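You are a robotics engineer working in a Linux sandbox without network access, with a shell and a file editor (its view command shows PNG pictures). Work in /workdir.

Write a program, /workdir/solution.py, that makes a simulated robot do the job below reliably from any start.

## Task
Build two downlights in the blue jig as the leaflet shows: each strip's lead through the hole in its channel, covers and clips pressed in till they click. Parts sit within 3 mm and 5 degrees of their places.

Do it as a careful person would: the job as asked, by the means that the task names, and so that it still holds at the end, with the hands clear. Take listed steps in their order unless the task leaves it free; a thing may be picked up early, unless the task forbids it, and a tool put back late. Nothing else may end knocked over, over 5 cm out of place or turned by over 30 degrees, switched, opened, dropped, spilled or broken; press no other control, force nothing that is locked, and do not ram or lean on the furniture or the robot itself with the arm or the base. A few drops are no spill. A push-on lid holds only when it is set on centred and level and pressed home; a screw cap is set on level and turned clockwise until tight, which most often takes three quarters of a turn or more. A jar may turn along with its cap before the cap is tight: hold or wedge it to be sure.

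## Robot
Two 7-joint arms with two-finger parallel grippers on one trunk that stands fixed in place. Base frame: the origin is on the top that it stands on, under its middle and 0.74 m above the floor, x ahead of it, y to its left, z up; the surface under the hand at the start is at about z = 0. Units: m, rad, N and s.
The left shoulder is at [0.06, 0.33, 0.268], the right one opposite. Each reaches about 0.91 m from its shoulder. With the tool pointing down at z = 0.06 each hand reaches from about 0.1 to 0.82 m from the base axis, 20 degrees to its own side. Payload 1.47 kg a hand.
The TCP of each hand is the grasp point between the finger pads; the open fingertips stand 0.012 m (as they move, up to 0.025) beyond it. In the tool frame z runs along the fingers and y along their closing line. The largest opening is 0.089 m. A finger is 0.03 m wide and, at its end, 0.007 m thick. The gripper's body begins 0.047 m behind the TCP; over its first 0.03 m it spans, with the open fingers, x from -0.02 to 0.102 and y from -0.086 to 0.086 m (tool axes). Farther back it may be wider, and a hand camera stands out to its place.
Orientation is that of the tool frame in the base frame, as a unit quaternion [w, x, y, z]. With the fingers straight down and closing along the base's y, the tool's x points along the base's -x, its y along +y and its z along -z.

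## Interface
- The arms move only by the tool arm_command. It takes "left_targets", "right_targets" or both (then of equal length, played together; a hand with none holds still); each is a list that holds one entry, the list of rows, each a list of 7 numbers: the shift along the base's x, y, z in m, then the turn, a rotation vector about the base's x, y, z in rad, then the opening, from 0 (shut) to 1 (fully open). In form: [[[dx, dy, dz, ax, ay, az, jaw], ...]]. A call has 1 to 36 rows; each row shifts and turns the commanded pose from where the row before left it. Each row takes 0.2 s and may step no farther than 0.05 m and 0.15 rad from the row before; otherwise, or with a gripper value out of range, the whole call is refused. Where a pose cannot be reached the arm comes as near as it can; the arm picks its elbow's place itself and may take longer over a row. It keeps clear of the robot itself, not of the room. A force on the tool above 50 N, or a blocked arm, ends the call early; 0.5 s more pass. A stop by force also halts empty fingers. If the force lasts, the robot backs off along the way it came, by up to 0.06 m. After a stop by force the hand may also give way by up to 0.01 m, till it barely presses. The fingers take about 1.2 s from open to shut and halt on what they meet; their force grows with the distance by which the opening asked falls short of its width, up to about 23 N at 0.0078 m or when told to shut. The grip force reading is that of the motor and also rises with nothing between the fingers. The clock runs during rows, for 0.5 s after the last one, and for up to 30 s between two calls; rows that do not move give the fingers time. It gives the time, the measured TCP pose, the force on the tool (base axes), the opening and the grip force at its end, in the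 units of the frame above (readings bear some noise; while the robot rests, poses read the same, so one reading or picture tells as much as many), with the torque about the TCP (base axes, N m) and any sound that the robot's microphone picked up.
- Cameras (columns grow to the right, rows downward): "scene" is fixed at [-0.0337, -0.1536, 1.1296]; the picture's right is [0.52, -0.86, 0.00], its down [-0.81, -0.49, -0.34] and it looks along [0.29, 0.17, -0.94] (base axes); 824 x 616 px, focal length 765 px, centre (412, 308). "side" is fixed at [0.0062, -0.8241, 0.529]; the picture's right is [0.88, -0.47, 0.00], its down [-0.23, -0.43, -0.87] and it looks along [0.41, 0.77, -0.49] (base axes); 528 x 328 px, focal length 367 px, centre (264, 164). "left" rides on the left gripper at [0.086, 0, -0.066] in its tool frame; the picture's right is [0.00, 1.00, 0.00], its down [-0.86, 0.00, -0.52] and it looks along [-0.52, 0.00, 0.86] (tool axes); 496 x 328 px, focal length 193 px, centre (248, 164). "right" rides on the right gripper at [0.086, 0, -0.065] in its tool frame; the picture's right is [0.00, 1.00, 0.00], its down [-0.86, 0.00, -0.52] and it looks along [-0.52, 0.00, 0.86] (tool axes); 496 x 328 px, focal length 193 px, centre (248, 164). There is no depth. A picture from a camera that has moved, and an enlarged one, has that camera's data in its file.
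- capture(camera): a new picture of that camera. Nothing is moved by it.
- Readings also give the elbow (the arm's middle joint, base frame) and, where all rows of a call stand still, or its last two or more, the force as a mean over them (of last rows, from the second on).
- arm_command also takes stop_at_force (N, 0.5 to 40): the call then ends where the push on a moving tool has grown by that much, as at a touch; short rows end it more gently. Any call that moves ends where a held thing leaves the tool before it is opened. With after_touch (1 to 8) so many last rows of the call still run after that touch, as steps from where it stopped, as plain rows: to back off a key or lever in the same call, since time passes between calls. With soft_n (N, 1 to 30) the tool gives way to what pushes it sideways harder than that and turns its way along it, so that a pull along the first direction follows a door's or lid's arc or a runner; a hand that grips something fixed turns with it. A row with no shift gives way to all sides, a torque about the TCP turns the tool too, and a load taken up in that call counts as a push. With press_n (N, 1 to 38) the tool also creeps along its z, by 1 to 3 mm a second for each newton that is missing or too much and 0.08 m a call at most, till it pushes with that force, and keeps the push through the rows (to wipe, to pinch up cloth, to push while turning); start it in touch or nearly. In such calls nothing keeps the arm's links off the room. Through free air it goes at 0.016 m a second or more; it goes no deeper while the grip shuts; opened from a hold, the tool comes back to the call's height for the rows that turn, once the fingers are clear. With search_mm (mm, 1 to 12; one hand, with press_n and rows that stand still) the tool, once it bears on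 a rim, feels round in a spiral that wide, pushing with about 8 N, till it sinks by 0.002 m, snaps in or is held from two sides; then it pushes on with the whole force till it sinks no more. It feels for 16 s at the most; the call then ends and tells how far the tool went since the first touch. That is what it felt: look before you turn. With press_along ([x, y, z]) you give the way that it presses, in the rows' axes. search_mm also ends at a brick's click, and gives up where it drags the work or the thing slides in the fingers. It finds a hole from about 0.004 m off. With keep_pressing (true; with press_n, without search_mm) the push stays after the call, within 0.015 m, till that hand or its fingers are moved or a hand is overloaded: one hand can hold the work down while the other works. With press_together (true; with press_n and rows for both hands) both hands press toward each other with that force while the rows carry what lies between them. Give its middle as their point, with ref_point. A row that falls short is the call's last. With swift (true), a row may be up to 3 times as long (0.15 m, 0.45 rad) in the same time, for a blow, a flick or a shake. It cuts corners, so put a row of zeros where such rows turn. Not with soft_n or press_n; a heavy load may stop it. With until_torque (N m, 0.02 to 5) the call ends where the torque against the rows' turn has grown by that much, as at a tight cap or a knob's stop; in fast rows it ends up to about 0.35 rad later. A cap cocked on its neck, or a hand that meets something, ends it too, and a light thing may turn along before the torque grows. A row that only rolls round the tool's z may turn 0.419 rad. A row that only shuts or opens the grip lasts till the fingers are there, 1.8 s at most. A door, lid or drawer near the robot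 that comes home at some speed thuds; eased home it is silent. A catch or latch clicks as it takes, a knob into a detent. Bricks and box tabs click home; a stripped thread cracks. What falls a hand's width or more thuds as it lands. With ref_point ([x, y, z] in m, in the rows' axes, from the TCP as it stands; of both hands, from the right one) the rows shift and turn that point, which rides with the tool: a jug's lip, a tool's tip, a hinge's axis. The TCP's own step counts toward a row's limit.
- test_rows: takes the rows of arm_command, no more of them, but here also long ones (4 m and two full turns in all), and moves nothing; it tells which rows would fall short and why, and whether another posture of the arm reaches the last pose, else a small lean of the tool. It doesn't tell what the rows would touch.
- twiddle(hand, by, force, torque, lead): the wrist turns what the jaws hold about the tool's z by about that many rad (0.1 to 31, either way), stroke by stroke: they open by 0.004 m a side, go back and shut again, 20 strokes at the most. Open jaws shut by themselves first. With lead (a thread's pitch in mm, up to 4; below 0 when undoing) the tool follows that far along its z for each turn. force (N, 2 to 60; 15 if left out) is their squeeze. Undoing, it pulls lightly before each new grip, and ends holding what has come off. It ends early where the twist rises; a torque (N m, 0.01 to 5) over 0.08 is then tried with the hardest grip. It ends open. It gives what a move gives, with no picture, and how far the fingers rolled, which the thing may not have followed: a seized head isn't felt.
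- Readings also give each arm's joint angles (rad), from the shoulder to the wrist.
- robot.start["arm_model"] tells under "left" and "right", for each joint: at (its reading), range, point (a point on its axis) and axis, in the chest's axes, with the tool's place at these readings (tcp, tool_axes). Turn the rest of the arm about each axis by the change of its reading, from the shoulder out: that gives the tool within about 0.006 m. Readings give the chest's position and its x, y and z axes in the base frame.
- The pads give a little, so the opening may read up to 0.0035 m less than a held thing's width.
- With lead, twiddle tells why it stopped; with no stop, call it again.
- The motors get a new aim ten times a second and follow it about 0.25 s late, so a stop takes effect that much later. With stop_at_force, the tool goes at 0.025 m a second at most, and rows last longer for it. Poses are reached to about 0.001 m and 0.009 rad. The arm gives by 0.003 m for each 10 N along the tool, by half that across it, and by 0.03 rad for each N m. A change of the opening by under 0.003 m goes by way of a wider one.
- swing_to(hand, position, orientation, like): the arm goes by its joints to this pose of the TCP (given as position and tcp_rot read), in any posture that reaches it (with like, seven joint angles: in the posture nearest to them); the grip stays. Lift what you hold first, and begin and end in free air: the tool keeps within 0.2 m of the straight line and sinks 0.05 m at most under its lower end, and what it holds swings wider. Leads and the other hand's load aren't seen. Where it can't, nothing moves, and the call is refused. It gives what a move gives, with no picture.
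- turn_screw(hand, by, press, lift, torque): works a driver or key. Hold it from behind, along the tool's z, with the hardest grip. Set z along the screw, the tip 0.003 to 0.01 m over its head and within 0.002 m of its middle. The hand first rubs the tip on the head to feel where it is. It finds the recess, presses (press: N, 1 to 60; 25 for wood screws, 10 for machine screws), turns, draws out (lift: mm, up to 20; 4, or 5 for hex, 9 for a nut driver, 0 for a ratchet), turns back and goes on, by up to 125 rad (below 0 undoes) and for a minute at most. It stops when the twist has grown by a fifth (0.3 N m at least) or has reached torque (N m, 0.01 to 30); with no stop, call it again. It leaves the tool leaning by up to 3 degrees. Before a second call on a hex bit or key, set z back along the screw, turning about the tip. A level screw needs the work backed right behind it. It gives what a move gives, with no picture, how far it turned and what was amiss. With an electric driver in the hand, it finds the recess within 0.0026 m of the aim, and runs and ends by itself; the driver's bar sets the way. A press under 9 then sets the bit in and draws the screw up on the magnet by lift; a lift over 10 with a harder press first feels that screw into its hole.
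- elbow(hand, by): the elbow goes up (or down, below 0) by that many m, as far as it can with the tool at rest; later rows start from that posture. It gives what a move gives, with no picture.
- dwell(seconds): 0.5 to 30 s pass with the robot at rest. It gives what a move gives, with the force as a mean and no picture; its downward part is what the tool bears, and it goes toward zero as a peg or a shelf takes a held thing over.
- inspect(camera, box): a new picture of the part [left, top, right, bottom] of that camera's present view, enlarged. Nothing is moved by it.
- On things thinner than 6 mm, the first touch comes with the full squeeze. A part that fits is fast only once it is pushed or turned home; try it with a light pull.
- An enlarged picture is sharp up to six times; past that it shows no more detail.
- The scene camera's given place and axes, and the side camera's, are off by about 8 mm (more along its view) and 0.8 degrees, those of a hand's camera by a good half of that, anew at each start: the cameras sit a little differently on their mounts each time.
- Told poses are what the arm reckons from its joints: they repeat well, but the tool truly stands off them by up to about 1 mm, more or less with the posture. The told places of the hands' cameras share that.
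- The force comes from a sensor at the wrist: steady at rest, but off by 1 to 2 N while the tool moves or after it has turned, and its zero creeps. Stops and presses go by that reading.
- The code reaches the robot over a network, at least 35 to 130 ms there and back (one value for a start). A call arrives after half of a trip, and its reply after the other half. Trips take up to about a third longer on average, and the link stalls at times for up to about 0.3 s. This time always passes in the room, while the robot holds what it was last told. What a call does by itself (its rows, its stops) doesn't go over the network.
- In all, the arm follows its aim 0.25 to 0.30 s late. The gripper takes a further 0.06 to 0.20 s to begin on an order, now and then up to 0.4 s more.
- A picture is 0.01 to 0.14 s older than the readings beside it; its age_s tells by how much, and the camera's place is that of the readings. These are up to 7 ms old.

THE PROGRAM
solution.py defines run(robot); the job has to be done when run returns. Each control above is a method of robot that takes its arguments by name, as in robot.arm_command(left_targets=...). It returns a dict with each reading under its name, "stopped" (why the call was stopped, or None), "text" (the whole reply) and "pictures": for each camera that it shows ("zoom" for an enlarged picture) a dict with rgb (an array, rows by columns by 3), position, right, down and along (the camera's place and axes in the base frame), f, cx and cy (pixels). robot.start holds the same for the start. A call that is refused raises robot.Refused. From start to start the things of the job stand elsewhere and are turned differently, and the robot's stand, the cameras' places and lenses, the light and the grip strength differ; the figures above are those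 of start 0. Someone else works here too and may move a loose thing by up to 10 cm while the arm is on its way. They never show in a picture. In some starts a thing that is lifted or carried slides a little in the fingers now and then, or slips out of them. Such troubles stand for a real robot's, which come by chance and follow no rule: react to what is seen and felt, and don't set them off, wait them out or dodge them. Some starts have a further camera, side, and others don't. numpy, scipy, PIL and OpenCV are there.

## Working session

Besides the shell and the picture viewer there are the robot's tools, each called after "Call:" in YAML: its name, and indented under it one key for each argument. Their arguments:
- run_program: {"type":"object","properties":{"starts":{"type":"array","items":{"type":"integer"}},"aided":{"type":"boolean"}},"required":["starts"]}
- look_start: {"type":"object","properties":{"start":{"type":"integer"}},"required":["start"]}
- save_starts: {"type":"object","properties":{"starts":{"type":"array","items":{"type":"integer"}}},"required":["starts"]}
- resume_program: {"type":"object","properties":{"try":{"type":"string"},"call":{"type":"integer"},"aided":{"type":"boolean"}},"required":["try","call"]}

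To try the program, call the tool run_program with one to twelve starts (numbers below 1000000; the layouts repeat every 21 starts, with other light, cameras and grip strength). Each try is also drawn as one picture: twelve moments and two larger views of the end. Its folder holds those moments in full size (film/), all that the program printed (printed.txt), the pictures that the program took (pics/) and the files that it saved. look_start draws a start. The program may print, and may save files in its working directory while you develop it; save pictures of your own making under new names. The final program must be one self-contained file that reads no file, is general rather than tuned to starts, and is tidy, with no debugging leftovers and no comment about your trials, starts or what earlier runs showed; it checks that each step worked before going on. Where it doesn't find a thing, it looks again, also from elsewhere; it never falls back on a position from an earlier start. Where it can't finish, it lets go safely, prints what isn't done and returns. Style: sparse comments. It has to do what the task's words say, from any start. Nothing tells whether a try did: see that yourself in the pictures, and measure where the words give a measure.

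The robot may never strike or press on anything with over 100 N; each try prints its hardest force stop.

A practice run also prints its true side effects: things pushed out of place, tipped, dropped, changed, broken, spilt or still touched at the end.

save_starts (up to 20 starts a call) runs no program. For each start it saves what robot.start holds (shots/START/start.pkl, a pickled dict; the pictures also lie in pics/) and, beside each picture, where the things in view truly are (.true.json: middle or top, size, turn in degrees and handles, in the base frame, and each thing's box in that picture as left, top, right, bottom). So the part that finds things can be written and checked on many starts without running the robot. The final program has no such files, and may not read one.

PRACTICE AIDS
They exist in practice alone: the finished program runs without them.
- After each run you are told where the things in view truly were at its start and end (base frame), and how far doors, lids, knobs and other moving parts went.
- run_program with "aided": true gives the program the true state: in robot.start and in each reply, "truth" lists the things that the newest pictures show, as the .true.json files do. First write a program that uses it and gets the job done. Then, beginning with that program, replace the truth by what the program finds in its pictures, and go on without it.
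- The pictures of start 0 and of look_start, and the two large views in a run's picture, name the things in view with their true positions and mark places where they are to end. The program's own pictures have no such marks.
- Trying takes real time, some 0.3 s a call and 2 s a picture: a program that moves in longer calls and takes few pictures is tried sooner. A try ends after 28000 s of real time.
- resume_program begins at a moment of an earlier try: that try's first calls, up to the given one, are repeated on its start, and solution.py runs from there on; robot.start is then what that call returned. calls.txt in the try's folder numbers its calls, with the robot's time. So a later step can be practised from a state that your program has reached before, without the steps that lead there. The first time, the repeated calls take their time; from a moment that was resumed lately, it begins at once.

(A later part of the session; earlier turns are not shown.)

```bash
cd /workdir && cat src/e_arm.py
```

```text
# ---------------------------------------------------------------- moving an arm

class Setback(Exception):
    """A step failed; a new look and a new attempt may mend it."""


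class Space:
    """The room that one arm has, with its hand and load, among solids and the other arm's links."""

    def __init__(self, chain, hand, solid, balls):
        self.chain, self.hand, self.solid, self.balls = chain, hand, solid, balls
        self.margin = 0.022
        self.apart_from_foot = np.linalg.norm(solid.centre[:, :2] - chain.shoulder[:2], axis=1) > 0.01

    def slack(self, q, travelling=True):
        """By how much a posture is clearer than it must be, in several respects."""
        T, centres, radii = self.chain.body(q)
        hand = self.hand.at(T)
        links, own = self.solid.distances(centres) - radii, hand.distances(centres[:11]) - radii[:11]
        between = np.linalg.norm(centres[9:, None] - centres[:3], axis=2) - radii[9:, None] - radii[:3]
        across = np.linalg.norm(centres[:, None] - self.balls[0], axis=2) - radii[:, None] - self.balls[1]
        gaps = [links[self.apart_from_foot, 3:].min() - 0.02, links[:, 7:].min() - 0.008, own.min() - 0.005,
                between.min(), across.min() - 0.02, (hand.distances(self.balls[0]) - self.balls[1]).min() - 0.015]
        if travelling:
            gaps += [hand.gap(self.solid, 0.04) - self.margin, hand.lowest() - 0.075]
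        return np.array(gaps)

    def follows(self, q, start, end):
        """The posture after a straight move of the tool, or None if the links cannot follow it."""
        for share in np.linspace(0, 1, 2 + int(norm((end - start)[:3, 3]) / 0.05))[1:]:
            before, q = q, self.chain.solve(pose(start[:3, 3] + share * (end - start)[:3, 3], end[:3, :3]), q)
            if q is None or np.abs(q - before).max() > 0.6 or self.slack(q, False).min() < 0:
                return None
        return q

    def posture(self, hover, goal=None):
        """A clear posture at hover from which the tool can go straight to goal."""
        for q in self.chain.postures(hover):
            for start, end in [(hover, hover)] + ([] if goal is None else [(hover, goal), (goal, hover)]):
                q = None if q is None else self.follows(q, start, end)
            if q is not None:
                return q
        return None

    def swings(self, a, b):
        """Whether the joints can go straight from one posture to another; a tight end must be left steadily."""
        slack_a, slack_b = self.slack(a) - 0.003, self.slack(b) - 0.003
        length = np.abs(b - a) @ [0.45, 0.45, 0.3, 0.35, 0.2, 0.25, 0.1]
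        shares = np.linspace(0, 1, 3 + int(length / 0.025))[1:-1]
        for share in np.concatenate([shares[i::4] for i in (2, 0, 1, 3)]):
            need = np.minimum(slack_a + 0.05 * share * length, slack_b + 0.05 * (1 - share) * length)
            if (self.slack(a + share * (b - a)) < np.minimum(need, 0)).any():
                return False
        return True

    def detours(self, a, b, random):
        for height, aside, q in itertools.product((0.05, 0.13), (0 * EX, EX, EY, -EY, -EX), (a, b)):
            yield self.chain.solve(pose(height * EZ + 0.07 * aside) @ self.chain.forward(q)[0], q)
        for i in range(90):
            q = a + random.random() * (b - a)
            upright = np.array([q[0] + q[2], -0.2, 0, 1.9, 0, 1.4, q[6]])
            q = q + random.random() * (upright - q) + random.normal(0, 0.05 + 0.006 * i, 7)
            yield np.clip(q, self.chain.low, self.chain.high)

    def route(self, a, b, random, direct=True):
        """Postures that lead from a to b by straight swings."""
        if direct and self.swings(a, b):
            return [b]
        trees = [[a]], [[b]]
        for q in self.detours(a, b, random):
            if q is None or self.slack(q).min() < 0:
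                continue
            joined = []
            for tree in trees:
                nearest = sorted(tree, key=lambda path: 2 * len(path) + np.abs(path[-1] - q).sum())[:4]
                path = next((path + [q] for path in nearest if self.swings(path[-1], q)), None)
                if path:
                    tree.append(path)
                    joined.append(path)
            if len(joined) == 2:
                return joined[0][1:] + joined[1][-2::-1]
        return None


class Arm:
    """One arm with its gripper and camera; load is the held thing, in the tool's frame."""

    def __init__(self, cell, name):
        start = cell.robot.start
        self.cell, self.robot, self.name = cell, cell.robot, name
        self.chain = Chain(start, name)
        self.side = np.sign(self.chain.shoulder[1])
        self.correction = pose()
        self.lens = Picture(start["pictures"][name], self.correction, Boxes.of())
        self.mount = inv(self.pose) @ self.lens.told
        self.jaw, self.load, self.grasp, self.width = self.opening, None, None, 0.0
        self.rest, self.hover, self.strain = self.q, None, np.zeros(3)

    @property
    def pose(self):
        return pose(self.cell.state[self.name + "_position"], from_quaternion(self.cell.state[self.name + "_tcp_rot"]))

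    @property
    def q(self):
        return np.array(self.cell.state[self.name + "_joint angles"])

    @property
    def opening(self):
        return max(self.cell.state[self.name + "_gripper_width"], 0)

    @property
    def other(self):
        return next(arm for arm in self.cell.arms if arm is not self)

    def hand(self):
        return Boxes.join([hand_boxes(self.opening)] + ([self.load.boxes] if self.load else []))

    def space(self, hand, other_q=None, solid=None):
        T, *balls = self.other.chain.body(self.other.rest if other_q is None else other_q)
        return Space(self.chain, hand, Boxes.join([solid or self.cell.solid(), self.other.hand().at(T)]), balls)

    def call(self, control, **arguments):
        """Makes a call, listens for clicks and notices a lost load; returns why the call was stopped, if it was."""
        cell, start = self.cell, self.pose
        cell.state = control(**arguments)
        stopped = cell.state["stopped"] or ""
        cell.clicked |= any(sound in str(cell.state.get("heard")) for sound in ("snap", "click"))
        if self.load and ("held thing" in stopped or self.opening < max(self.width - 0.005, 0.4 * self.width)):
            back = (start - self.pose)[:3, 3]
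            cell.to_check.append(self.pose[:3, 3] + back * 0.07 / max(norm(back), 0.07))
            lost, self.load = self.load, None
            raise Setback(f"the {lost.shape.name} slipped out of its grip")
        return stopped

    def rows(self, rows, **options):
        rows = [[*map(float, row), min(self.jaw / FULL_OPENING, 1.0)] for row in rows]
        return self.call(self.robot.arm_command, **{self.name + "_targets": [rows]}, **options)

    def grip(self, opening):
        if opening != self.jaw:
            self.jaw = float(opening)
            self.rows(np.zeros((1, 6)))

    def glide(self, goal, step=0.02, still=2, **options):
        """A straight move; the rows at its end let the arm come to rest."""
        start, self.strain = pose(self.strain) @ self.pose, np.zeros(3)
        way = np.concatenate([goal[:3, 3] - start[:3, 3], rotvec(goal[:3, :3] @ start[:3, :3].T)])
        count = min(1 + int(max(norm(way[:3]) / step, norm(way[3:]) / 0.1)), 36 - still)
        stopped = self.rows([way / count] * count + [np.zeros(6)] * still, **options)
        if not stopped and apart(goal, self.pose)[0] > 0.002:
            self.strain = (goal - self.pose)[:3, 3]
        return stopped

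    def swing(self, q, goal=None):
        """Goes to a posture along a clear route; goal is the exact pose that the posture stands for."""
        self.hover, self.strain = None, np.zeros(3)
        space = self.space(self.hand(), self.other.q)
        for direct, space.margin in ((True, 0.022), (False, 0.015), (False, 0.008)):
            route = space.route(self.q, q, self.cell.random, direct)
            if route is None:
                continue
            try:
                for posture in [stage for a, b in zip([self.q] + route, route) for stage in self.chain.stages(a, b)]:
                    T = goal if posture is q and goal is not None else self.chain.forward(posture)[0]
                    stopped = self.call(self.robot.swing_to, hand=self.name, position=T[:3, 3].tolist(),
                                        orientation=to_quaternion(T[:3, :3]), like=posture.tolist())
                    if stopped:
                        raise Setback(stopped)
                self.call(self.robot.dwell, seconds=0.5)
                self.hover = self.pose
                return
            except self.robot.Refused:
                continue
        raise Setback(f"the {self.name} arm found no way")

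    def park(self):
        if np.abs(self.q - self.rest).max() > 0.15:
            self.swing(self.rest)

    def shot(self, box):
        return self.robot.inspect(camera=self.name, box=[float(v) for v in box])["pictures"]["zoom"]

    def picture(self, shot):
        """The camera's place is reckoned from the tool's, so that the two always agree."""
        shot = dict(shot, position=apply(self.pose, self.mount[:3, 3]))
        return Picture(shot, self.correction, Boxes.join(hand_boxes(a.opening).at(a.pose) for a in self.cell.arms))

    def close_up(self, points, border=0.008):
        """A picture enlarged round some points."""
        self.lens.told = self.pose @ self.mount
        size = self.lens.size
        uv = np.clip(self.lens.project((points[:, None] + block(*[-border, border] * 3)).reshape(-1, 3)), 0, size)
        half = size / 2 * np.clip((np.ptp(uv, axis=0) / size).max(), 1 / 5, 1)
        middle = np.clip((uv.min(0) + uv.max(0)) / 2, half, size - half)
        return self.picture(self.shot([*(middle - half), *(middle + half)]))

    def panorama(self):
        """The whole view at twice the resolution, joined from its four quarters, with close-ups of red patches."""
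        w, h = self.lens.size / 2
        tiles = [[self.shot([u, v, u + w, v + h]) for u in (0, w)] for v in (0, h)]
        rgb = np.vstack([np.hstack([tile["rgb"] for tile in row]) for row in tiles])
        picture = self.picture(dict(tiles[0][0], rgb=rgb))
        for place, _ in red_patches(picture):
            if (len(picture.details) < 4 and self.cell.inside(place) and norm(place - picture.eye) < 0.48
                    and not any(detail.frames(detail.project(place), 70) for detail in picture.details)):
                picture.details.append(self.close_up(place[None]))
        return picture
```

```bash
cd /workdir && cat src/h_hands.py src/i_job.py
```

```text
# ---------------------------------------------------------------- taking, passing, setting down and pressing

# In mm: a part's seat in what takes it; how far above it the part is still clear; how far short of it it may stop.
SEATS = {HOUSING: (0, 65, 30), STRIP: (0, 26, 25.6), REFLECTOR: (0, 26, 47.3), COVER: (0, 26, 56), CLIP: (82, 0, 26.4)}
CLEAR_ABOVE = {HOUSING: 18, STRIP: 46, REFLECTOR: 28, COVER: 12, CLIP: 16}
STOP_SHORT = {HOUSING: 6, STRIP: 3.5, REFLECTOR: 9, COVER: 3, CLIP: 4}
NUDGES = ((0, 0), (-1.5, 0), (1.5, 0), (0, 1.5), (0, -1.5), (-3, 0), (3, 0), (-4.5, 0), (4.5, 0))
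SNAPPING = (COVER, CLIP)
UNMOVED = spread(0.1, 0.1)
SLID = spread((10, 0.1, 10), (0.1, 15, 0.1))
COCKED = spread((1, 0.5, 1), (10, 3, 10))
SLIDES = [pose(), pose(EZ * 0.004), *(pose(EX * s * 0.007) for s in SIDES),
          *(turn(EY, s * angle * DEG) for s in SIDES for angle in (12, 25))]
COCKINGS = [turn(EX, roll * DEG) @ turn(EZ, yaw * DEG) for roll in (0, 14, -14) for yaw in (0, 6, -6)]
LEVEL = spread((20, 20, 0.05), (0.05, 0.05, 20))
UPRIGHT = spread(20, (0.05, 0.05, 20))
TOUCH, BUMP = 3.5, 8


def locate_load(holder, picture, slack):
    """Fits a held part, which is taken to lie as it was gripped unless a slid or cocked pose fits clearly better."""
    def fit(change, doubt, reach):
        pads = pose(EZ * (fingertip(holder.width) - 0.005))
        guess = holder.pose @ pads @ change @ inv(pads) @ holder.load.T
        return fit_pose(holder.load.shape, guess, [picture], doubt, reach, slack=slack, axes=holder.pose[:3, :3])

    best = fit(pose(), UNMOVED, 0.001)
    for changes, doubt, enough in ((SLIDES, SLID, 0.9), (COCKINGS, COCKED, 0.6)):
        if best.belief < enough:
            moved = max((fit(change, doubt, 0.006) for change in changes), key=lambda fit: fit.belief)
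            if moved.belief > max(best.belief + 0.12, min(best.belief + 0.35, 0.75)):
                best = moved
    return best


def check_load(arm):
    load = arm.load
    picture = arm.close_up(load.boxes.at(arm.pose).corners())
    fit = locate_load(arm, picture, 0.3 * MM)
    DEBUG("load", Thing(load.shape, arm.pose @ load.T), fit, picture, arm.pose)
    load.T = inv(arm.pose) @ fit.T


def sight(thing, arm, pictures):
    """Measures a thing that an arm is about to grip."""
    if arm.other.load:
        fit = locate_load(arm.other, pictures[-1], 0.7 * MM)
    else:
        others = arm.cell.others(thing).grown(-MM)
        fit = max((fit_pose(look, thing.T, pictures, STANDING, reach / len(pictures), others, 0.25 * MM)
                   for look in {thing.shape, thing.look} for reach in (0.003, 0.007)), key=lambda fit: fit.belief)
    DEBUG("take", thing, fit, pictures[-1])
    plain = thing.look is thing.shape is not CLIP and tilt_of(thing.T) < 10 * DEG
    if fit.belief > (0.72 if plain else 0.52) * thing.belief:
        thing.T = fit.T
    elif (plain or len(pictures) == 1) and not arm.other.load:
        raise Setback(f"the {thing.shape.name} is not where it was seen")


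def take(thing, visit):
    """Grips a thing, after looking at it from the hover and again from close above."""
    arm, grasp, cell = visit.arm, visit.grasp, visit.arm.cell
    tool = inv(thing.T) @ visit.goal
    tips = finger_boxes(grasp.width).at(visit.goal).corners()
    depth = (thing.boxes.corners() @ visit.back).max() - (tips @ visit.back).min()

    def fail(why):
        arm.grip(visit.opening)
        raise Setback(f"the fingers {why} the {thing.shape.name}")

    cell.tried.append((arm, thing.T @ grasp.tool))
    arm.swing(visit.q, visit.hover)
    arm.grip(visit.opening)
    pictures = []
    for distance, step, still, force in ((min(depth + 0.012, 0.04), 0.005, 2, BUMP), (0, 0.003, 0, TOUCH)):
        pictures.append(arm.close_up(thing.boxes.corners()))
        sight(thing, arm, pictures)
        visit.goal = thing.T @ tool
        visit.goal = raised(visit.goal, max(MM - finger_boxes(grasp.width).at(visit.goal).lowest(), 0))
        if (hand_boxes(visit.opening, grasp.width).at(visit.goal).gap(cell.solid(thing)) < -MM
                or apart(visit.goal, visit.hover)[1] > 15 * DEG):
            cell.to_check = []
            fail("have no room at")
        arm.glide(visit.before(distance), step, still, stop_at_force=force)
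        if apart(arm.pose, visit.before(distance))[0] > 0.003:
            fail("did not get to")
    arm.grip(0)
    askew = abs(arm.opening - grasp.width) > 0.0035
    if arm.opening < 0.0007 or (askew and (grasp.firm or arm.opening > visit.opening - 0.002)):
        fail("did not shut on")
    arm.load, arm.grasp = Thing(thing.shape, visit.held.copy()), grasp
    arm.width = round(arm.opening, 3) if askew else grasp.width
    arm.load.T[[0, 2], 3] += (inv(arm.pose) @ thing.T - inv(tool))[[0, 2], 3]


def let_go(arm, opening):
    arm.load = None
    arm.grip(opening)


def pick_up(thing, visit):
    arm, cell = visit.arm, visit.arm.cell
    DEBUG("plan", thing, visit)
    cell.to_check, cell.clicked = [thing.position], False
    arm.other.park()
    take(thing, visit)
    if arm.glide(visit.before(0.02), 0.005, 0, stop_at_force=BUMP + 2):
        arm.glide(visit.goal, 0.003, 0, stop_at_force=TOUCH)
        let_go(arm, visit.opening)
        raise Setback(f"the {thing.shape.name} is caught")
    cell.things.remove(thing)
    cell.to_check = []
    arm.glide(visit.hover)
    check_load(arm)


def hand_over(giver, thing, targets):
    """Passes the held thing to the other arm, for setting it on one of the targets."""
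    visits = Planner(giver.cell, thing).meeting(giver, giver.load.T, giver.width, targets, 0.002)
    if not visits:
        raise Setback(f"no way to pass the {thing.shape.name} to the other hand")
    give, receive = visits
    giver.swing(give.q, give.hover)
    giver.glide(give.goal)
    thing.T = giver.pose @ giver.load.T
    receive.goal = thing.T @ receive.grasp.tool
    take(thing, receive)
    let_go(giver, give.opening)
    giver.glide(give.hover, 0.01, 0)
    giver.park()
    check_load(receive.arm)


def aim_at(visit, shape):
    """Measures the load and what is to take it, and returns how far above the goal the load is still clear."""
    arm, target, base = visit.arm, visit.target, visit.target.base
    check_load(arm)
    if base:
        picture = arm.close_up(base.boxes.corners())
        others = Boxes.join([arm.cell.others(base), arm.load.boxes.at(arm.pose)]).grown(1.5 * MM)
        fit = fit_pose(base.shape, base.T, [picture], UPRIGHT if shape is CLIP else LEVEL, 0.004, others, 0.15 * MM)
        DEBUG("base", base, fit, picture)
        if fit.support > 0.6:
            base.T = fit.T
    visit.goal = target.release(arm.load, arm.width)
    if apart(visit.goal, visit.hover)[1] > 20 * DEG:
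        raise Setback(f"the {shape.name} has turned in the fingers")
    return max(CLEAR_ABOVE[shape] * MM - (visit.goal @ arm.load.T - target.T)[2, 3], 0.005)


def lower(visit, shape):
    """Lowers the load till it is home, and tells whether it is. A clip is home only once it has clicked."""
    arm, cell = visit.arm, visit.arm.cell
    snaps = visit.target.base and shape in SNAPPING
    dropping = (visit.goal @ arm.load.T - visit.target.T)[2, 3] > 0.004
    beyond = 0.005 if snaps else 0 if dropping else 0.001
    arm.glide(visit.before(-beyond), 0.001 if snaps else 0.002, 0, stop_at_force=TOUCH)
    short = (arm.pose - visit.goal)[2, 3] / MM
    DEBUG("touch", (arm.pose - visit.goal)[:3, 3] / MM, cell.clicked)
    if snaps and not cell.clicked and abs(short) < STOP_SHORT[shape]:
        arm.glide(raised(arm.pose, -0.008), 0.001, 0, stop_at_force=BUMP)
    return cell.clicked or not visit.target.base or (short < STOP_SHORT[shape] and not (snaps and shape is CLIP))


def set_down(arm, thing, targets):
    """Sets the held thing on one of the targets, feeling round for it if need be, and sees where it has come."""
    cell, shape = arm.cell, thing.shape
    planner = Planner(cell, thing)
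    visit = planner.put(arm, arm.load.T, arm.width, targets) or planner.suits(arm, arm.grasp, *targets)
    if not visit:
        raise Setback(f"no way to set the {shape.name} down")
    target = visit.target
    cell.tried.append((None, target.T))
    arm.swing(visit.q, visit.hover)
    cell.to_check.append(target.T[:3, 3])
    clear = aim_at(visit, shape)
    for x, y in NUDGES:
        if arm.glide(visit.before(clear), 0.005, stop_at_force=BUMP):
            break
        clear = aim_at(visit, shape)
        visit.goal = pose(cell.jig.T[:3, :3] @ [x, y, 0] * MM) @ visit.goal
        arm.glide(visit.before(clear), 0.005, 0, stop_at_force=BUMP)
        if lower(visit, shape):
            let_go(arm, visit.opening)
            break
    if arm.load:
        raise Setback(f"the {shape.name} did not go home")
    thing.T, thing.look = target.T, shape
    cell.things.append(thing)
    arm.glide(visit.before(0.02), 0.005, 0, stop_at_force=BUMP)
    arm.glide(visit.hover)
    picture, others = arm.close_up(thing.boxes.corners()), cell.others(thing).grown(-0.5 * MM)
    if target.base:
        fit = fit_pose(shape, thing.T, [picture], LEVEL, 0.003, others, 0.4 * MM)
    else:
        fit = settle(shape, thing.T, [picture], others, 0.006, 0.3 * MM)
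    DEBUG("placed", thing, fit, picture, target.T)
    if not cell.clicked:
        if fit.belief < (0.55 if target.base else 0.72):
            raise Setback(f"the {shape.name} is not seen where it was set down")
        thing.T, thing.belief = fit.T, fit.belief
    cell.to_check.pop()


def lay_down(arm):
    """Empties a hand over the clear bench; it may have caught its load again in an unknown way."""
    known = arm.load is not None
    if not known:
        arm.load, arm.width = Thing(Shape("part", Boxes.of((-60, 60, -25, 25, 10, 65))), pose()), arm.opening
    thing = Thing(arm.load.shape, arm.pose @ arm.load.T)
    planner = Planner(arm.cell, thing)
    visit = ((known and planner.put(arm, arm.load.T, arm.width, planner.parking(rack=False)))
             or planner.put(arm, arm.load.T, arm.width, planner.anywhere(arm.load.T, arm.width)))
    try:
        if visit:
            arm.other.park()
            arm.swing(visit.q, visit.hover)
    finally:
        above = arm.pose
        arm.load = None
        fall = hand_boxes(arm.opening).at(above).lowest() - 0.003
        arm.glide(visit.goal if visit and known and arm.hover is not None else raised(above, -fall), 0.004, 0,
                  stop_at_force=TOUCH)
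        arm.cell.to_check.append(arm.pose[:3, 3])
        arm.grip(arm.opening + 0.014)
        arm.glide(above)


def press(cell, thing):
    """Presses a seated cover or clip with the shut fingertips till it clicks."""
    visit = Planner(cell, thing).press()
    if not visit:
        raise Setback(f"no way to press the {thing.shape.name}")
    arm = visit.arm
    arm.other.park()
    arm.swing(visit.q, visit.hover)
    arm.grip(0)
    for along, force in ((0, 8), (30, 12), (-30, 12), (0, 25)) if thing.shape is COVER else ((0, 6), (0, 12)):
        goal = pose(thing.T[:3, 0] * along * MM) @ visit.goal
        if cell.clicked or arm.glide(raised(goal, 0.008), 0.005, 0, stop_at_force=BUMP):
            break
        arm.glide(raised(goal, -0.025), 0.001, 0, stop_at_force=force)
        DEBUG("pressed", (arm.pose - goal)[:3, 3] / MM, cell.clicked)
        arm.glide(raised(goal, 0.008), still=0)
    arm.glide(visit.hover)


# ---------------------------------------------------------------- the job

DETOUR = 2.5


def sits_on(thing, seat):
    offset = (inv(seat.T) @ thing.T)[:3, 3]
    angle = min(apart(thing.T @ twin, seat.T)[1] for twin in TWINS)
    return norm(offset[:2]) < 0.0032 and -0.005 < offset[2] < 0.003 and angle < (15 if thing.shape is CLIP else 6) * DEG


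class Fitter:
    """Does the steps of the leaflet in their order."""

    def __init__(self, cell):
        self.cell = cell
        self.open_seats, self.pressed = {}, []

    def carry(self, thing, targets, firm=False, limit=math.inf):
        """Brings a thing to one of the targets with one hand; tells whether there was a way."""
        visit = Planner(self.cell, thing).move(targets, firm, limit)
        if visit:
            pick_up(thing, visit)
            set_down(visit.arm, thing, targets)
        return bool(visit)

    def pass_on(self, thing, targets):
        """Brings a thing to one of the targets from hand to hand; tells whether there was a way."""
        planner = Planner(self.cell, thing)
        visit = planner.pick(lambda arm, grasp: planner.meeting(arm, inv(grasp.tool), grasp.width, targets),
                             limit=3 if thing.shape is CLIP else 9)
        if visit:
            pick_up(thing, visit)
            hand_over(visit.arm, thing, targets)
            set_down(visit.arm.other, thing, targets)
        return bool(visit)

    def set_aside(self, thing, spots=()):
        """Moves a thing to where it rests the right way up with room round it, or else just into the clear."""
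        planner = Planner(self.cell, thing)
        visit = planner.pick()
        if visit:
            spots = spots or planner.parking()
            if not (self.carry(thing, spots, limit=visit.cost + DETOUR) or self.pass_on(thing, spots)):
                pick_up(thing, visit)
                lay_down(visit.arm)
        return bool(visit)

    def forward(self, thing, ease):
        """Brings a thing to an open seat, or to where it can be gripped for that; ease is its cheapest pick's cost."""
        seats = self.open_seats[thing.shape]
        if self.carry(thing, seats, True, ease + DETOUR):
            return True
        on_its_side = thing.shape is STRIP and tilt_of(thing.T) > 40 * DEG
        spots = [] if on_its_side else Planner(self.cell, thing).parking(seats)
        return (not spots and self.pass_on(thing, seats)) or self.set_aside(thing, spots)

    def in_the_way(self, shape):
        """Loose things that lie over the open seats, or that the housings would shut in; the highest first."""
        room = Boxes.join(shape.boxes.at(seat.T) for seat in self.open_seats[shape])
        for thing in sorted(self.cell.loose(), key=lambda thing: -thing.position[2]):
            gap = thing.boxes.gap(room.swept(EZ * 0.05), 0.07)
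            if gap < 0.006 or (shape is HOUSING and thing.shape is not HOUSING and gap < 0.06
                               and not Planner(self.cell, thing, room.swept(EZ * 0.02)).pick(limit=3)):
                yield thing

    def secure(self, thing, seat):
        """Counts a thing on its seat as fitted, after pressing it if it has yet to click."""
        cell = self.cell
        if thing.shape in SNAPPING and not cell.clicked:
            cell.to_check = [thing.position]
            self.pressed.append(seat)
            press(cell, thing)
            if not cell.clicked:
                raise Setback(f"the {thing.shape.name} did not click")
            cell.to_check = []
        cell.clicked = False
        cell.fitted.append(thing)
        self.open_seats[thing.shape].remove(seat)

    def advance(self, shape):
        """Does the next thing toward fitting a part of that shape."""
        cell, seats = self.cell, self.open_seats[shape]
        for thing, seat in itertools.product(cell.loose(shape), seats):
            if sits_on(thing, seat) and (cell.clicked or self.pressed.count(seat) < 2):
                return self.secure(thing, seat)
        candidates = cell.loose(shape)
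        for thing in self.in_the_way(shape):
            if thing.shape is shape and Planner(cell, thing).pick():
                candidates = [thing]
                break
            if self.set_aside(thing):
                return None
        ease = {thing: visit.cost for thing in candidates for visit in [Planner(cell, thing).pick()] if visit}
        if any(self.forward(thing, ease[thing]) for thing in sorted(ease, key=ease.get)):
            return None
        near = solids(candidates)
        for thing in sorted(cell.loose(), key=lambda thing: thing.boxes.gap(near, 0.04)):
            if thing not in candidates and thing.boxes.gap(near, 0.04) < 0.03 and self.set_aside(thing):
                return None
        cell.to_check = [thing.position for thing in candidates]
        raise Setback(f"no {shape.name} can be taken")

    def free_hands(self):
        """Draws both hands back and lays down what they hold."""
        arms = sorted(self.cell.arms, key=lambda arm: arm.load is not None)
        for arm in arms:
            if arm.hover is not None and apart(arm.pose, arm.hover)[0] > 0.005:
                arm.glide(arm.hover, 0.005, stop_at_force=2 * BUMP)
        for arm in arms:
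            if arm.jaw == 0:
                arm.call(self.cell.robot.dwell, seconds=1)
                if arm.opening > 0.0007:
                    lay_down(arm)

    def take_stock(self, shape):
        """Looks at the places where something may have changed, and everywhere if a part is missing then."""
        cell, seen = self.cell, []
        while cell.to_check:
            point = cell.to_check.pop()
            if all(norm((point - other)[:2]) > 0.08 for other in seen):
                seen.append(point)
                cell.look_round(point)
        if (cell.missing() or cell.unsure()) and (seen or not cell.loose(shape)):
            cell.look_everywhere()

    def fit_all(self, shape):
        cell = self.cell
        bases = [cell.jig] if shape is HOUSING else [thing for thing in cell.fitted if thing.shape is HOUSING]
        seats = self.open_seats.setdefault(
            shape, [Target(base, pose(np.array(SEATS[shape]) * [s, s, 1] * MM)) for base in bases for s in SIDES])
        for _ in range(30):
            if not seats:
                break
            DEBUG("checkpoint", self)
            try:
                self.free_hands()
                self.take_stock(shape)
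                self.advance(shape)
            except (Setback, cell.robot.Refused) as setback:
                print(f"Trying again: {setback}.")
                DEBUG("SETBACK", setback)
        return not seats

    def build(self):
        self.cell.explore()
        DEBUG("explored", self.cell)
        for shape in PARTS:
            if not self.fit_all(shape):
                raise Setback(f"a {shape.name} could not be fitted")

    def leave(self):
        """Lets go of everything and takes the hands clear."""
        for step in 2 * [self.free_hands, *(arm.park for arm in self.cell.arms)]:
            with contextlib.suppress(Setback, self.cell.robot.Refused):
                step()

    def undone(self):
        counts = {shape: count - sum(t.shape is shape for t in self.cell.fitted) for shape, count in PARTS.items()}
        return [f"{count} x {shape.name}" for shape, count in counts.items() if count]


def run(robot):
    fitter = Fitter(Cell(robot))
    try:
        fitter.build()
    except (Setback, robot.Refused) as trouble:
        print(f"Stopped: {trouble}.")
    finally:
        fitter.leave()
        print(f"Not fitted: {', '.join(fitter.undone())}." if fitter.undone() else "Both downlights are built.")
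```

```bash
cd /workdir && sed -n '/^class Chain/,$p' src/b_shapes.py; cat dev/t_refused.py
```

```text
class Chain:
    """Kinematics of one arm."""

    def __init__(self, start, hand):
        model = start["arm_model"][hand]
        chest = pose(start["chest position"], rot(rotvec(np.array(start["chest axes"]).T)))
        self.at = np.array(model["at"])
        margin = np.array([0.15, 0.1, 0.15, 0.06, 0.15, 0.12, 0.2])
        self.low, self.high = np.array(model["range"]).T + [margin, -margin]
        self.low[5], self.high[5] = 0.12, 2.4  # the wrist neither flips nor folds
        points = apply(chest, model["point"])
        self.axes = np.array([unit(chest[:3, :3] @ a) for a in model["axis"]])
        self.lines = np.array([[[*point, 1], [*axis, 0]] for point, axis in zip(points, self.axes)]).transpose(0, 2, 1)
        self.twists = np.zeros((7, 4, 4))
        for twist, point, axis in zip(self.twists, points, self.axes):
            twist[:3] = cross(axis, np.array([EX, EY, EZ, -point])).T
        u, _, v = np.linalg.svd(np.array(model["tool_axes"]).T)
        self.tool = chest @ pose(model["tcp"], u @ v)
        self.shoulder = points[0]

    def forward(self, q):
        """The tool's pose, and a point on each joint's axis and its direction."""
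        change = (q - self.at)[:, None, None]
        links = np.eye(4) + np.sin(change) * self.twists + (1 - np.cos(change)) * (self.twists @ self.twists)
        for span in (1, 2, 4):
            links[span:] = links[:-span] @ links[span:]
        lines = links[:, :3] @ self.lines
        return links[6] @ self.tool, lines[..., 0], lines[..., 1]

    def solve(self, goal, q, swivel=None):
        """Joint angles for a tool pose, from q on; swivel is the wished roll of the upper arm."""
        q = np.clip(q, self.low, self.high)
        last = math.inf
        for i in range(30):
            T, points, axes = self.forward(q)
            error = np.concatenate([goal[:3, 3] - T[:3, 3], 0.3 * rotvec(goal[:3, :3] @ T[:3, :3].T)])
            pull = np.zeros(7)
            if swivel is not None and i < 5:
                pull[2] = swivel - q[2]
            elif norm(error) < 5e-4:
                return q
            elif i > 7 and norm(error) > 0.93 * last:
                break
            last = norm(error)
            J = np.vstack([cross(axes, T[:3, 3] - points).T, 0.3 * axes.T])
            for _ in range(2):
                step = pull + J.T @ np.linalg.solve(J @ J.T + 2e-4 * np.eye(6), error - J @ pull)
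                stuck = ((q <= self.low) & (step < 0)) | ((q >= self.high) & (step > 0))
                if not stuck.any():
                    break
                J[:, stuck] = 0
            q = np.clip(q + step * min(1, 0.6 / (np.abs(step).max() + 1e-9)), self.low, self.high)
        return None

    def postures(self, goal):
        """Postures that reach a tool pose, the plain elbow-up one first."""
        wrist = goal[:3, 3] - 0.247 * goal[:3, 2] - self.shoulder
        if norm(wrist) > 0.715:
            return
        bearing = math.atan2(wrist[1], wrist[0]) * self.axes[0, 2]
        for swivel, roll in ((0, 0), (0, 1.3), (0, -1.3), (0.7, 0), (-0.7, 0), (1.4, 0), (-1.4, 0), (0, 2.7), (0, -2.7)):
            q = np.array([bearing - swivel, -0.3, swivel, 2.3, roll, 1.1, 0])
            T, _, axes = self.forward(q)
            M = T[:3, :3].T @ goal[:3, :3]
            q[6] = math.atan2(M[1, 0] - M[0, 1], M[0, 0] + M[1, 1]) * (axes[6] @ T[:3, 2])
            q = self.solve(goal, q, swivel)
            if q is not None and q[3] > 0.65:
                yield q

    def stages(self, a, b):
        """Splits a swing into parts in which the tool keeps near a straight line."""
        shares = np.linspace(0, 1, 7)[:, None]
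        path = np.array([self.forward(q)[0][:3, 3] for q in a + shares * (b - a)])
        stray = np.linalg.norm(path - path[0] - shares * (path[-1] - path[0]), axis=1).max()
        if stray < 0.14 and path[:, 2].min() > path[[0, -1], 2].min() - 0.03:
            return [b]
        return self.stages(a, (a + b) / 2) + self.stages((a + b) / 2, b)

    def body(self, q):
        """The tool's pose, and spheres (centres, radii) round the links from the shoulder out."""
        T, p, a = self.forward(q)
        upper, fore = p[2] - p[1], a[4] * np.sign(a[4] @ (p[3] - p[4]))
        shoulder, elbow, wrist = a[[1, 3, 5]] * [[1], [-1], [-1]] * self.axes[0, 2]
        spheres = [(p[1], 0.064), (p[1] + 0.09 * shoulder, 0.064), (p[1] + 0.09 * shoulder + 0.3 * upper, 0.058),
                   (p[1] + 0.5 * upper + 0.03 * shoulder, 0.064), (p[1] + 0.75 * upper, 0.056),
                   (p[3], 0.058), (p[3] + 0.08 * elbow, 0.058), (p[4] + 0.29 * fore + 0.07 * elbow, 0.058),
                   (p[4] + 0.25 * fore + 0.01 * elbow, 0.056), (p[4] + 0.17 * fore, 0.052),
                   (p[4] + 0.11 * fore + 0.04 * wrist, 0.046), (p[4] + 0.05 * fore + 0.06 * wrist, 0.038),
                   (p[4] + 0.04 * wrist, 0.046), (p[4] - 0.005 * wrist, 0.05)]
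        spheres += [(T[:3, 3] - back * T[:3, 2], 0.046) for back in (0.26, 0.215, 0.17)]
        return T, np.array([s[0] for s in spheres]), np.array([s[1] for s in spheres])
exec(open('dev/lib.py').read())
import re
rows=[]
for f in sorted(glob.glob('runs/01[3-9]*/log.txt')+glob.glob('runs/0[2-9]*/log.txt')):
    s=int(f.split('start')[1].split('/')[0]); ch={n[0]:Chain(START(s%21%20),n) for n in HANDS}
    L=[l for l in open(f) if re.search(r'\. (swing|arm_c) |REFUSED|SETBACK.*found no way$',l)]; q={}; jaw={'l':88,'r':88}
    for i,l in enumerate(L):
        if 'SETBACK' in l: continue
        m=re.search(r'\. (swing|arm_c) ([lr]) ',l); qq=re.search(r'q=([-\d.,]+)',l); qq=np.array(eval(qq.group(1))) if qq else None
        if m: h=m.group(2)
        else:
            n=next((x for x in L[i:] if 'REFUSED' not in x),None)
            if n is None: continue
            h=n.split('the ')[1][0] if 'SETBACK' in n else re.search(r'\. (swing|arm_c) ([lr]) ',n).group(2)
        if m and m.group(1)=='arm_c': jaw[h]=float(re.search(r'jaw ([\d.]+)',l).group(1))
        if not m or m.group(1)=='swing': rows.append((f[5:17],not m,h,q.get(h),qq,jaw[h],ch[h],q.get('lr'[h=='l']),ch['lr'[h=='l']]))
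        if m and qq is not None: q[h]=qq
if __name__=='__main__':
  out=[]
  for run,ref,h,a,b,j,c,*_ in rows:
    T,C,R=c.body(b); d=STAND.distances(C)-R; k=d.min(0).argmin()
    out.append((d.min(),ref,run,h,k,d[:,k].argmin(),(C[k]*1000).round(),j))
  out.sort(key=lambda r:r[0]); last=None; n=0
  for r in out:
    key=(r[1],r[2],r[3],round(r[0],2))
    if key!=last and n<45: print(round(r[0]*1000),*r[1:]); n+=1
    last=key
```

```bash
cd /workdir && grep -h REFUSED runs/01[3-7]*/log.txt | sed 's/q=.*//' | sed 's/[0-9.]\+/N/g' | sort | uniq -c | sort -rn | head; cat dev/prelude.py; grep -n "REFUSED\|SETBACK\|checkpoint" runs/017_start72/log.txt | tail -30 | cut -c1-250
```

```text
    197 [N Ns]   REFUSED swing_to it found no way there; nothing moved to 

# ================= dev only
import os, pickle, time, traceback, io
np.set_printoptions(precision=1, suppress=True, linewidth=200, legacy="1.25")
_LOG = None
_N = [0, 0, 0.0, 0]
MAX_SETBACKS = 10
_SH = {s.name: s for s in (JIG, RACK, HOLDER, LEAFLET, *PARTS)}
def log(*a):
    print(f"[{_N[0]} {_N[2]:.0f}s]", *a, file=_LOG, flush=True)
def qs(q):
    return "q=" + ",".join(f"{v:.2f}" for v in q)
def ps(T):
    return f"{T[:3,3]/MM} yaw {yaw_of(T)/DEG:.1f} tilt {tilt_of(T)/DEG:.1f}"
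def ds(A, B):
    return f"d={(A-B)[:3,3]/MM} r={rotvec(A[:3,:3]@B[:3,:3].T)/DEG}"
class _P(pickle.Pickler):
    def persistent_id(s, o):
        if isinstance(o, Logged): return "robot"
        if isinstance(o, Shape) and o.name in _SH: return o.name if _SH[o.name] is o else "any " + o.name
        if isinstance(o, type) and globals().get(o.__name__) is o: return "class " + o.__name__
def _dump(o, f):
    with open(f, "wb") as h: _P(h).dump(o)
def _load(f, robot=None):
    u = pickle.Unpickler(open(f, "rb"))
    u.persistent_load = lambda k: robot if k == "robot" else globals()[k[6:]] if k.startswith("class ") else ANYHOW[_SH[k[4:]]] if k.startswith("any ") else _SH[k]
    return u.load()
_CELL = [None]
def DEBUG(tag, *a):
    if tag in ("take", "load", "base", "placed", "seen"):
        thing, fit, picture = a[:3]
        _N[1] += 1
        extra = ""
        if tag == "load":
            R = a[3][:3, :3]
            extra = f"tool d={(fit.T-thing.T)[:3,3]@R/MM} r={rotvec(fit.T[:3,:3]@thing.T[:3,:3].T)@R/DEG}"
        log(f"{tag} #{_N[1]} {thing.shape.name} bel {fit.belief:.2f} sup {fit.support:.2f} n {fit.count}", extra or ds(fit.T, thing.T), "" if extra else ps(fit.T))
        _dump(dict(tag=tag, shape=thing.shape, guess=thing.T, T=fit.T, picture=picture, rest=a[3:], things=[t for t in _CELL[0].things if t is not thing]), f"d/{_N[1]}.pkl")
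    elif tag == "plan":
        t, v = a
        log("PLAN", t.shape.name, ps(t.T), v.arm.name, f"cost {v.cost:.1f} width {v.grasp.width/MM:.0f} open {v.opening/MM:.0f} tooltilt {180-tilt_of(v.goal)/DEG:.0f} at {v.grasp.tool[:3,3]/MM}")
    elif tag == "explored":
        c = a[0]
        log("bench", c.low / MM, c.high / MM, [x.correction[:3, 3] / MM for x in c.arms], "missing", [s.name for s in c.missing()])
        for t in c.things: log("   ", t.shape.name, ps(t.T))
    elif tag == "checkpoint":
        _CELL[0] = a[0].cell
        _dump((a[0], a[0].cell.robot.start), f"d/ck{_N[0]}.pkl")
    elif tag == "update":
        _N[1] += 1
        log(f"update #{_N[1]}", len(a[1]), "pictures")
        _dump(dict(things=a[0].things, low=a[0].low, high=a[0].high, pictures=a[1], stale=a[2]), f"d/{_N[1]}.pkl")
    elif tag == "strays":
        for score, t in a[0][:1]: log(f"stray {t.shape.name} score {score:.2f} bel {t.belief:.2f}", ps(t.T))
    elif tag in _SH:
        pass
    else:
        log(tag, *a)
        if tag == "SETBACK":
            _N[3] += 1
            if _N[3] >= MAX_SETBACKS: raise RuntimeError("enough setbacks")
class Logged:
    def __init__(s, r): s.r, s.start, s.Refused = r, r.start, r.Refused
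    def __getattr__(s, name):
        def f(**k):
            try: r = getattr(s.r, name)(**k)
            except s.Refused as e:
                log("  REFUSED", name, str(e)[:100], "to", qs(k.get("like", []))); _N[0] += REFUSED_COUNTS; raise
            _N[0] += 1
            _N[2] = r.get("time_s", _N[2])
            h = k.get("hand") or ("left" if "left_targets" in k else "right" if "right_targets" in k else None)
            heard = [l for l in r["text"].split("\n") if name != "inspect" and not l.startswith(("left", "right", "time_s", "chest", "stopped", "head", "stops so"))]
            if h:
                o = {a: b for a, b in k.items() if a not in ("hand", "left_targets", "right_targets", "like", "orientation", "position")}
                R = np.zeros((1, 7))
                if name == "arm_command":
                    R = np.array(k[h + "_targets"][0]); o["rows"] = f"{len(R)} {R.sum(0)[:3]/MM} jaw {R[-1,6]*88.9:.1f}"
                log("  .", name[:5], h[0], o or "", np.array(r[h + "_position"]) / MM, "F", np.array(r[h + "_wrist_force"]), f"w {r[h+'_gripper_width']/MM:.1f}", ("STOP " + r["stopped"][11:18] + r["stopped"].split(":")[-1][:45]) if r["stopped"] else "", qs(r[h + "_joint angles"]) if name == "swing_to" or abs(R.sum(0)[:3]).max() > 0.04 else "")
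            if heard: log("HEARD", heard, r.get("heard"))
            return r
        return f
REFUSED_COUNTS = 0
_run = run
def run(robot):
    global _LOG, Cell, Fitter
    _LOG = open("log.txt", "w"); os.makedirs("d", exist_ok=True)
    robot = Logged(robot); t0 = time.time()
    try:
        if RESUME:
            now = robot.start
            fitter, robot.start = _load(RESUME, robot)
            _N[0] = int(RESUME.split("ck")[-1][:-4])
            fresh = Fitter(Cell(robot))
            for old, new in [(fitter, fresh), (fitter.cell, fresh.cell), *zip(fitter.cell.arms, fresh.cell.arms)]:
                for k, v in vars(new).items(): vars(old).setdefault(k, v)
            _CELL[0] = fitter.cell
            Cell.explore = lambda s: None
            if EXPERIMENT: return EXPERIMENT(fitter)
            _C, _F = Cell, Fitter
            def Cell(r):
                global Cell
                Cell = _C; return fitter.cell
            def Fitter(c):
                global Fitter
                Fitter = _F; return fitter
        _run(robot)
    except Exception:
        log(traceback.format_exc()); print(traceback.format_exc()[-90:])
    finally:
        log("END real", round(time.time() - t0), "cpu", round(time.process_time()))
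EXPERIMENT = None
744:[892 1363s]   REFUSED swing_to it found no way there; nothing moved to q=1.37,-0.69,0.02,2.74,-0.40,1.04,1.54
746:[893 1364s]   REFUSED swing_to it found no way there; nothing moved to q=1.35,-0.61,0.02,2.84,-0.45,0.87,1.61
748:[894 1365s]   REFUSED swing_to it found no way there; nothing moved to q=1.35,-0.61,0.02,2.84,-0.45,0.87,1.61
749:[894 1365s] SETBACK the left arm found no way
792:[966 1494s]   REFUSED swing_to it found no way there; nothing moved to q=1.49,-0.18,0.02,2.37,-0.58,1.03,1.87
794:[967 1495s]   REFUSED swing_to it found no way there; nothing moved to q=1.48,-0.09,0.02,2.43,-0.64,0.90,1.96
796:[968 1496s]   REFUSED swing_to it found no way there; nothing moved to q=1.48,-0.09,0.02,2.43,-0.64,0.90,1.96
797:[968 1496s] SETBACK the right arm found no way
835:[1034 1607s]   REFUSED swing_to it found no way there; nothing moved to q=1.49,-0.18,0.02,2.37,-0.58,1.02,1.87
837:[1035 1608s]   REFUSED swing_to it found no way there; nothing moved to q=1.47,-0.10,0.02,2.43,-0.64,0.90,1.96
839:[1036 1609s]   REFUSED swing_to it found no way there; nothing moved to q=1.47,-0.10,0.02,2.43,-0.64,0.90,1.96
840:[1036 1609s] SETBACK the right arm found no way
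879:[1103 1727s]   REFUSED swing_to it found no way there; nothing moved to q=1.47,-0.10,0.02,2.43,-0.64,0.89,1.97
881:[1104 1728s]   REFUSED swing_to it found no way there; nothing moved to q=1.47,-0.10,0.02,2.43,-0.64,0.89,1.97
883:[1105 1730s]   REFUSED swing_to it found no way there; nothing moved to q=1.47,-0.10,0.02,2.43,-0.64,0.89,1.97
884:[1105 1730s] SETBACK the right arm found no way
925:[1176 1847s]   REFUSED swing_to it found no way there; nothing moved to q=1.37,-0.69,0.02,2.74,-0.40,1.04,1.54
927:[1177 1848s]   REFUSED swing_to it found no way there; nothing moved to q=1.35,-0.61,0.02,2.84,-0.45,0.87,1.61
929:[1178 1849s]   REFUSED swing_to it found no way there; nothing moved to q=1.35,-0.61,0.02,2.84,-0.45,0.87,1.61
930:[1178 1849s] SETBACK the left arm found no way
970:[1247 1964s]   REFUSED swing_to it found no way there; nothing moved to q=1.43,-0.21,0.02,2.36,-0.43,1.00,1.72
972:[1248 1966s]   REFUSED swing_to it found no way there; nothing moved to q=1.42,-0.13,0.02,2.43,-0.49,0.86,1.79
974:[1249 1967s]   REFUSED swing_to it found no way there; nothing moved to q=1.42,-0.13,0.02,2.43,-0.49,0.86,1.79
975:[1249 1967s] SETBACK the right arm found no way
1017:[1320 2082s]   REFUSED swing_to it found no way there; nothing moved to q=1.46,-0.70,0.03,2.76,-0.54,1.07,1.70
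1019:[1321 2083s]   REFUSED swing_to it found no way there; nothing moved to q=1.43,-0.61,0.03,2.85,-0.61,0.91,1.80
1021:[1322 2084s]   REFUSED swing_to it found no way there; nothing moved to q=1.43,-0.61,0.03,2.85,-0.61,0.91,1.80
1022:[1322 2084s] SETBACK the left arm found no way
1065:    DEBUG("SETBACK", setback)
1068:    if _N[3] >= MAX_SETBACKS: raise RuntimeError("enough setbacks")
```

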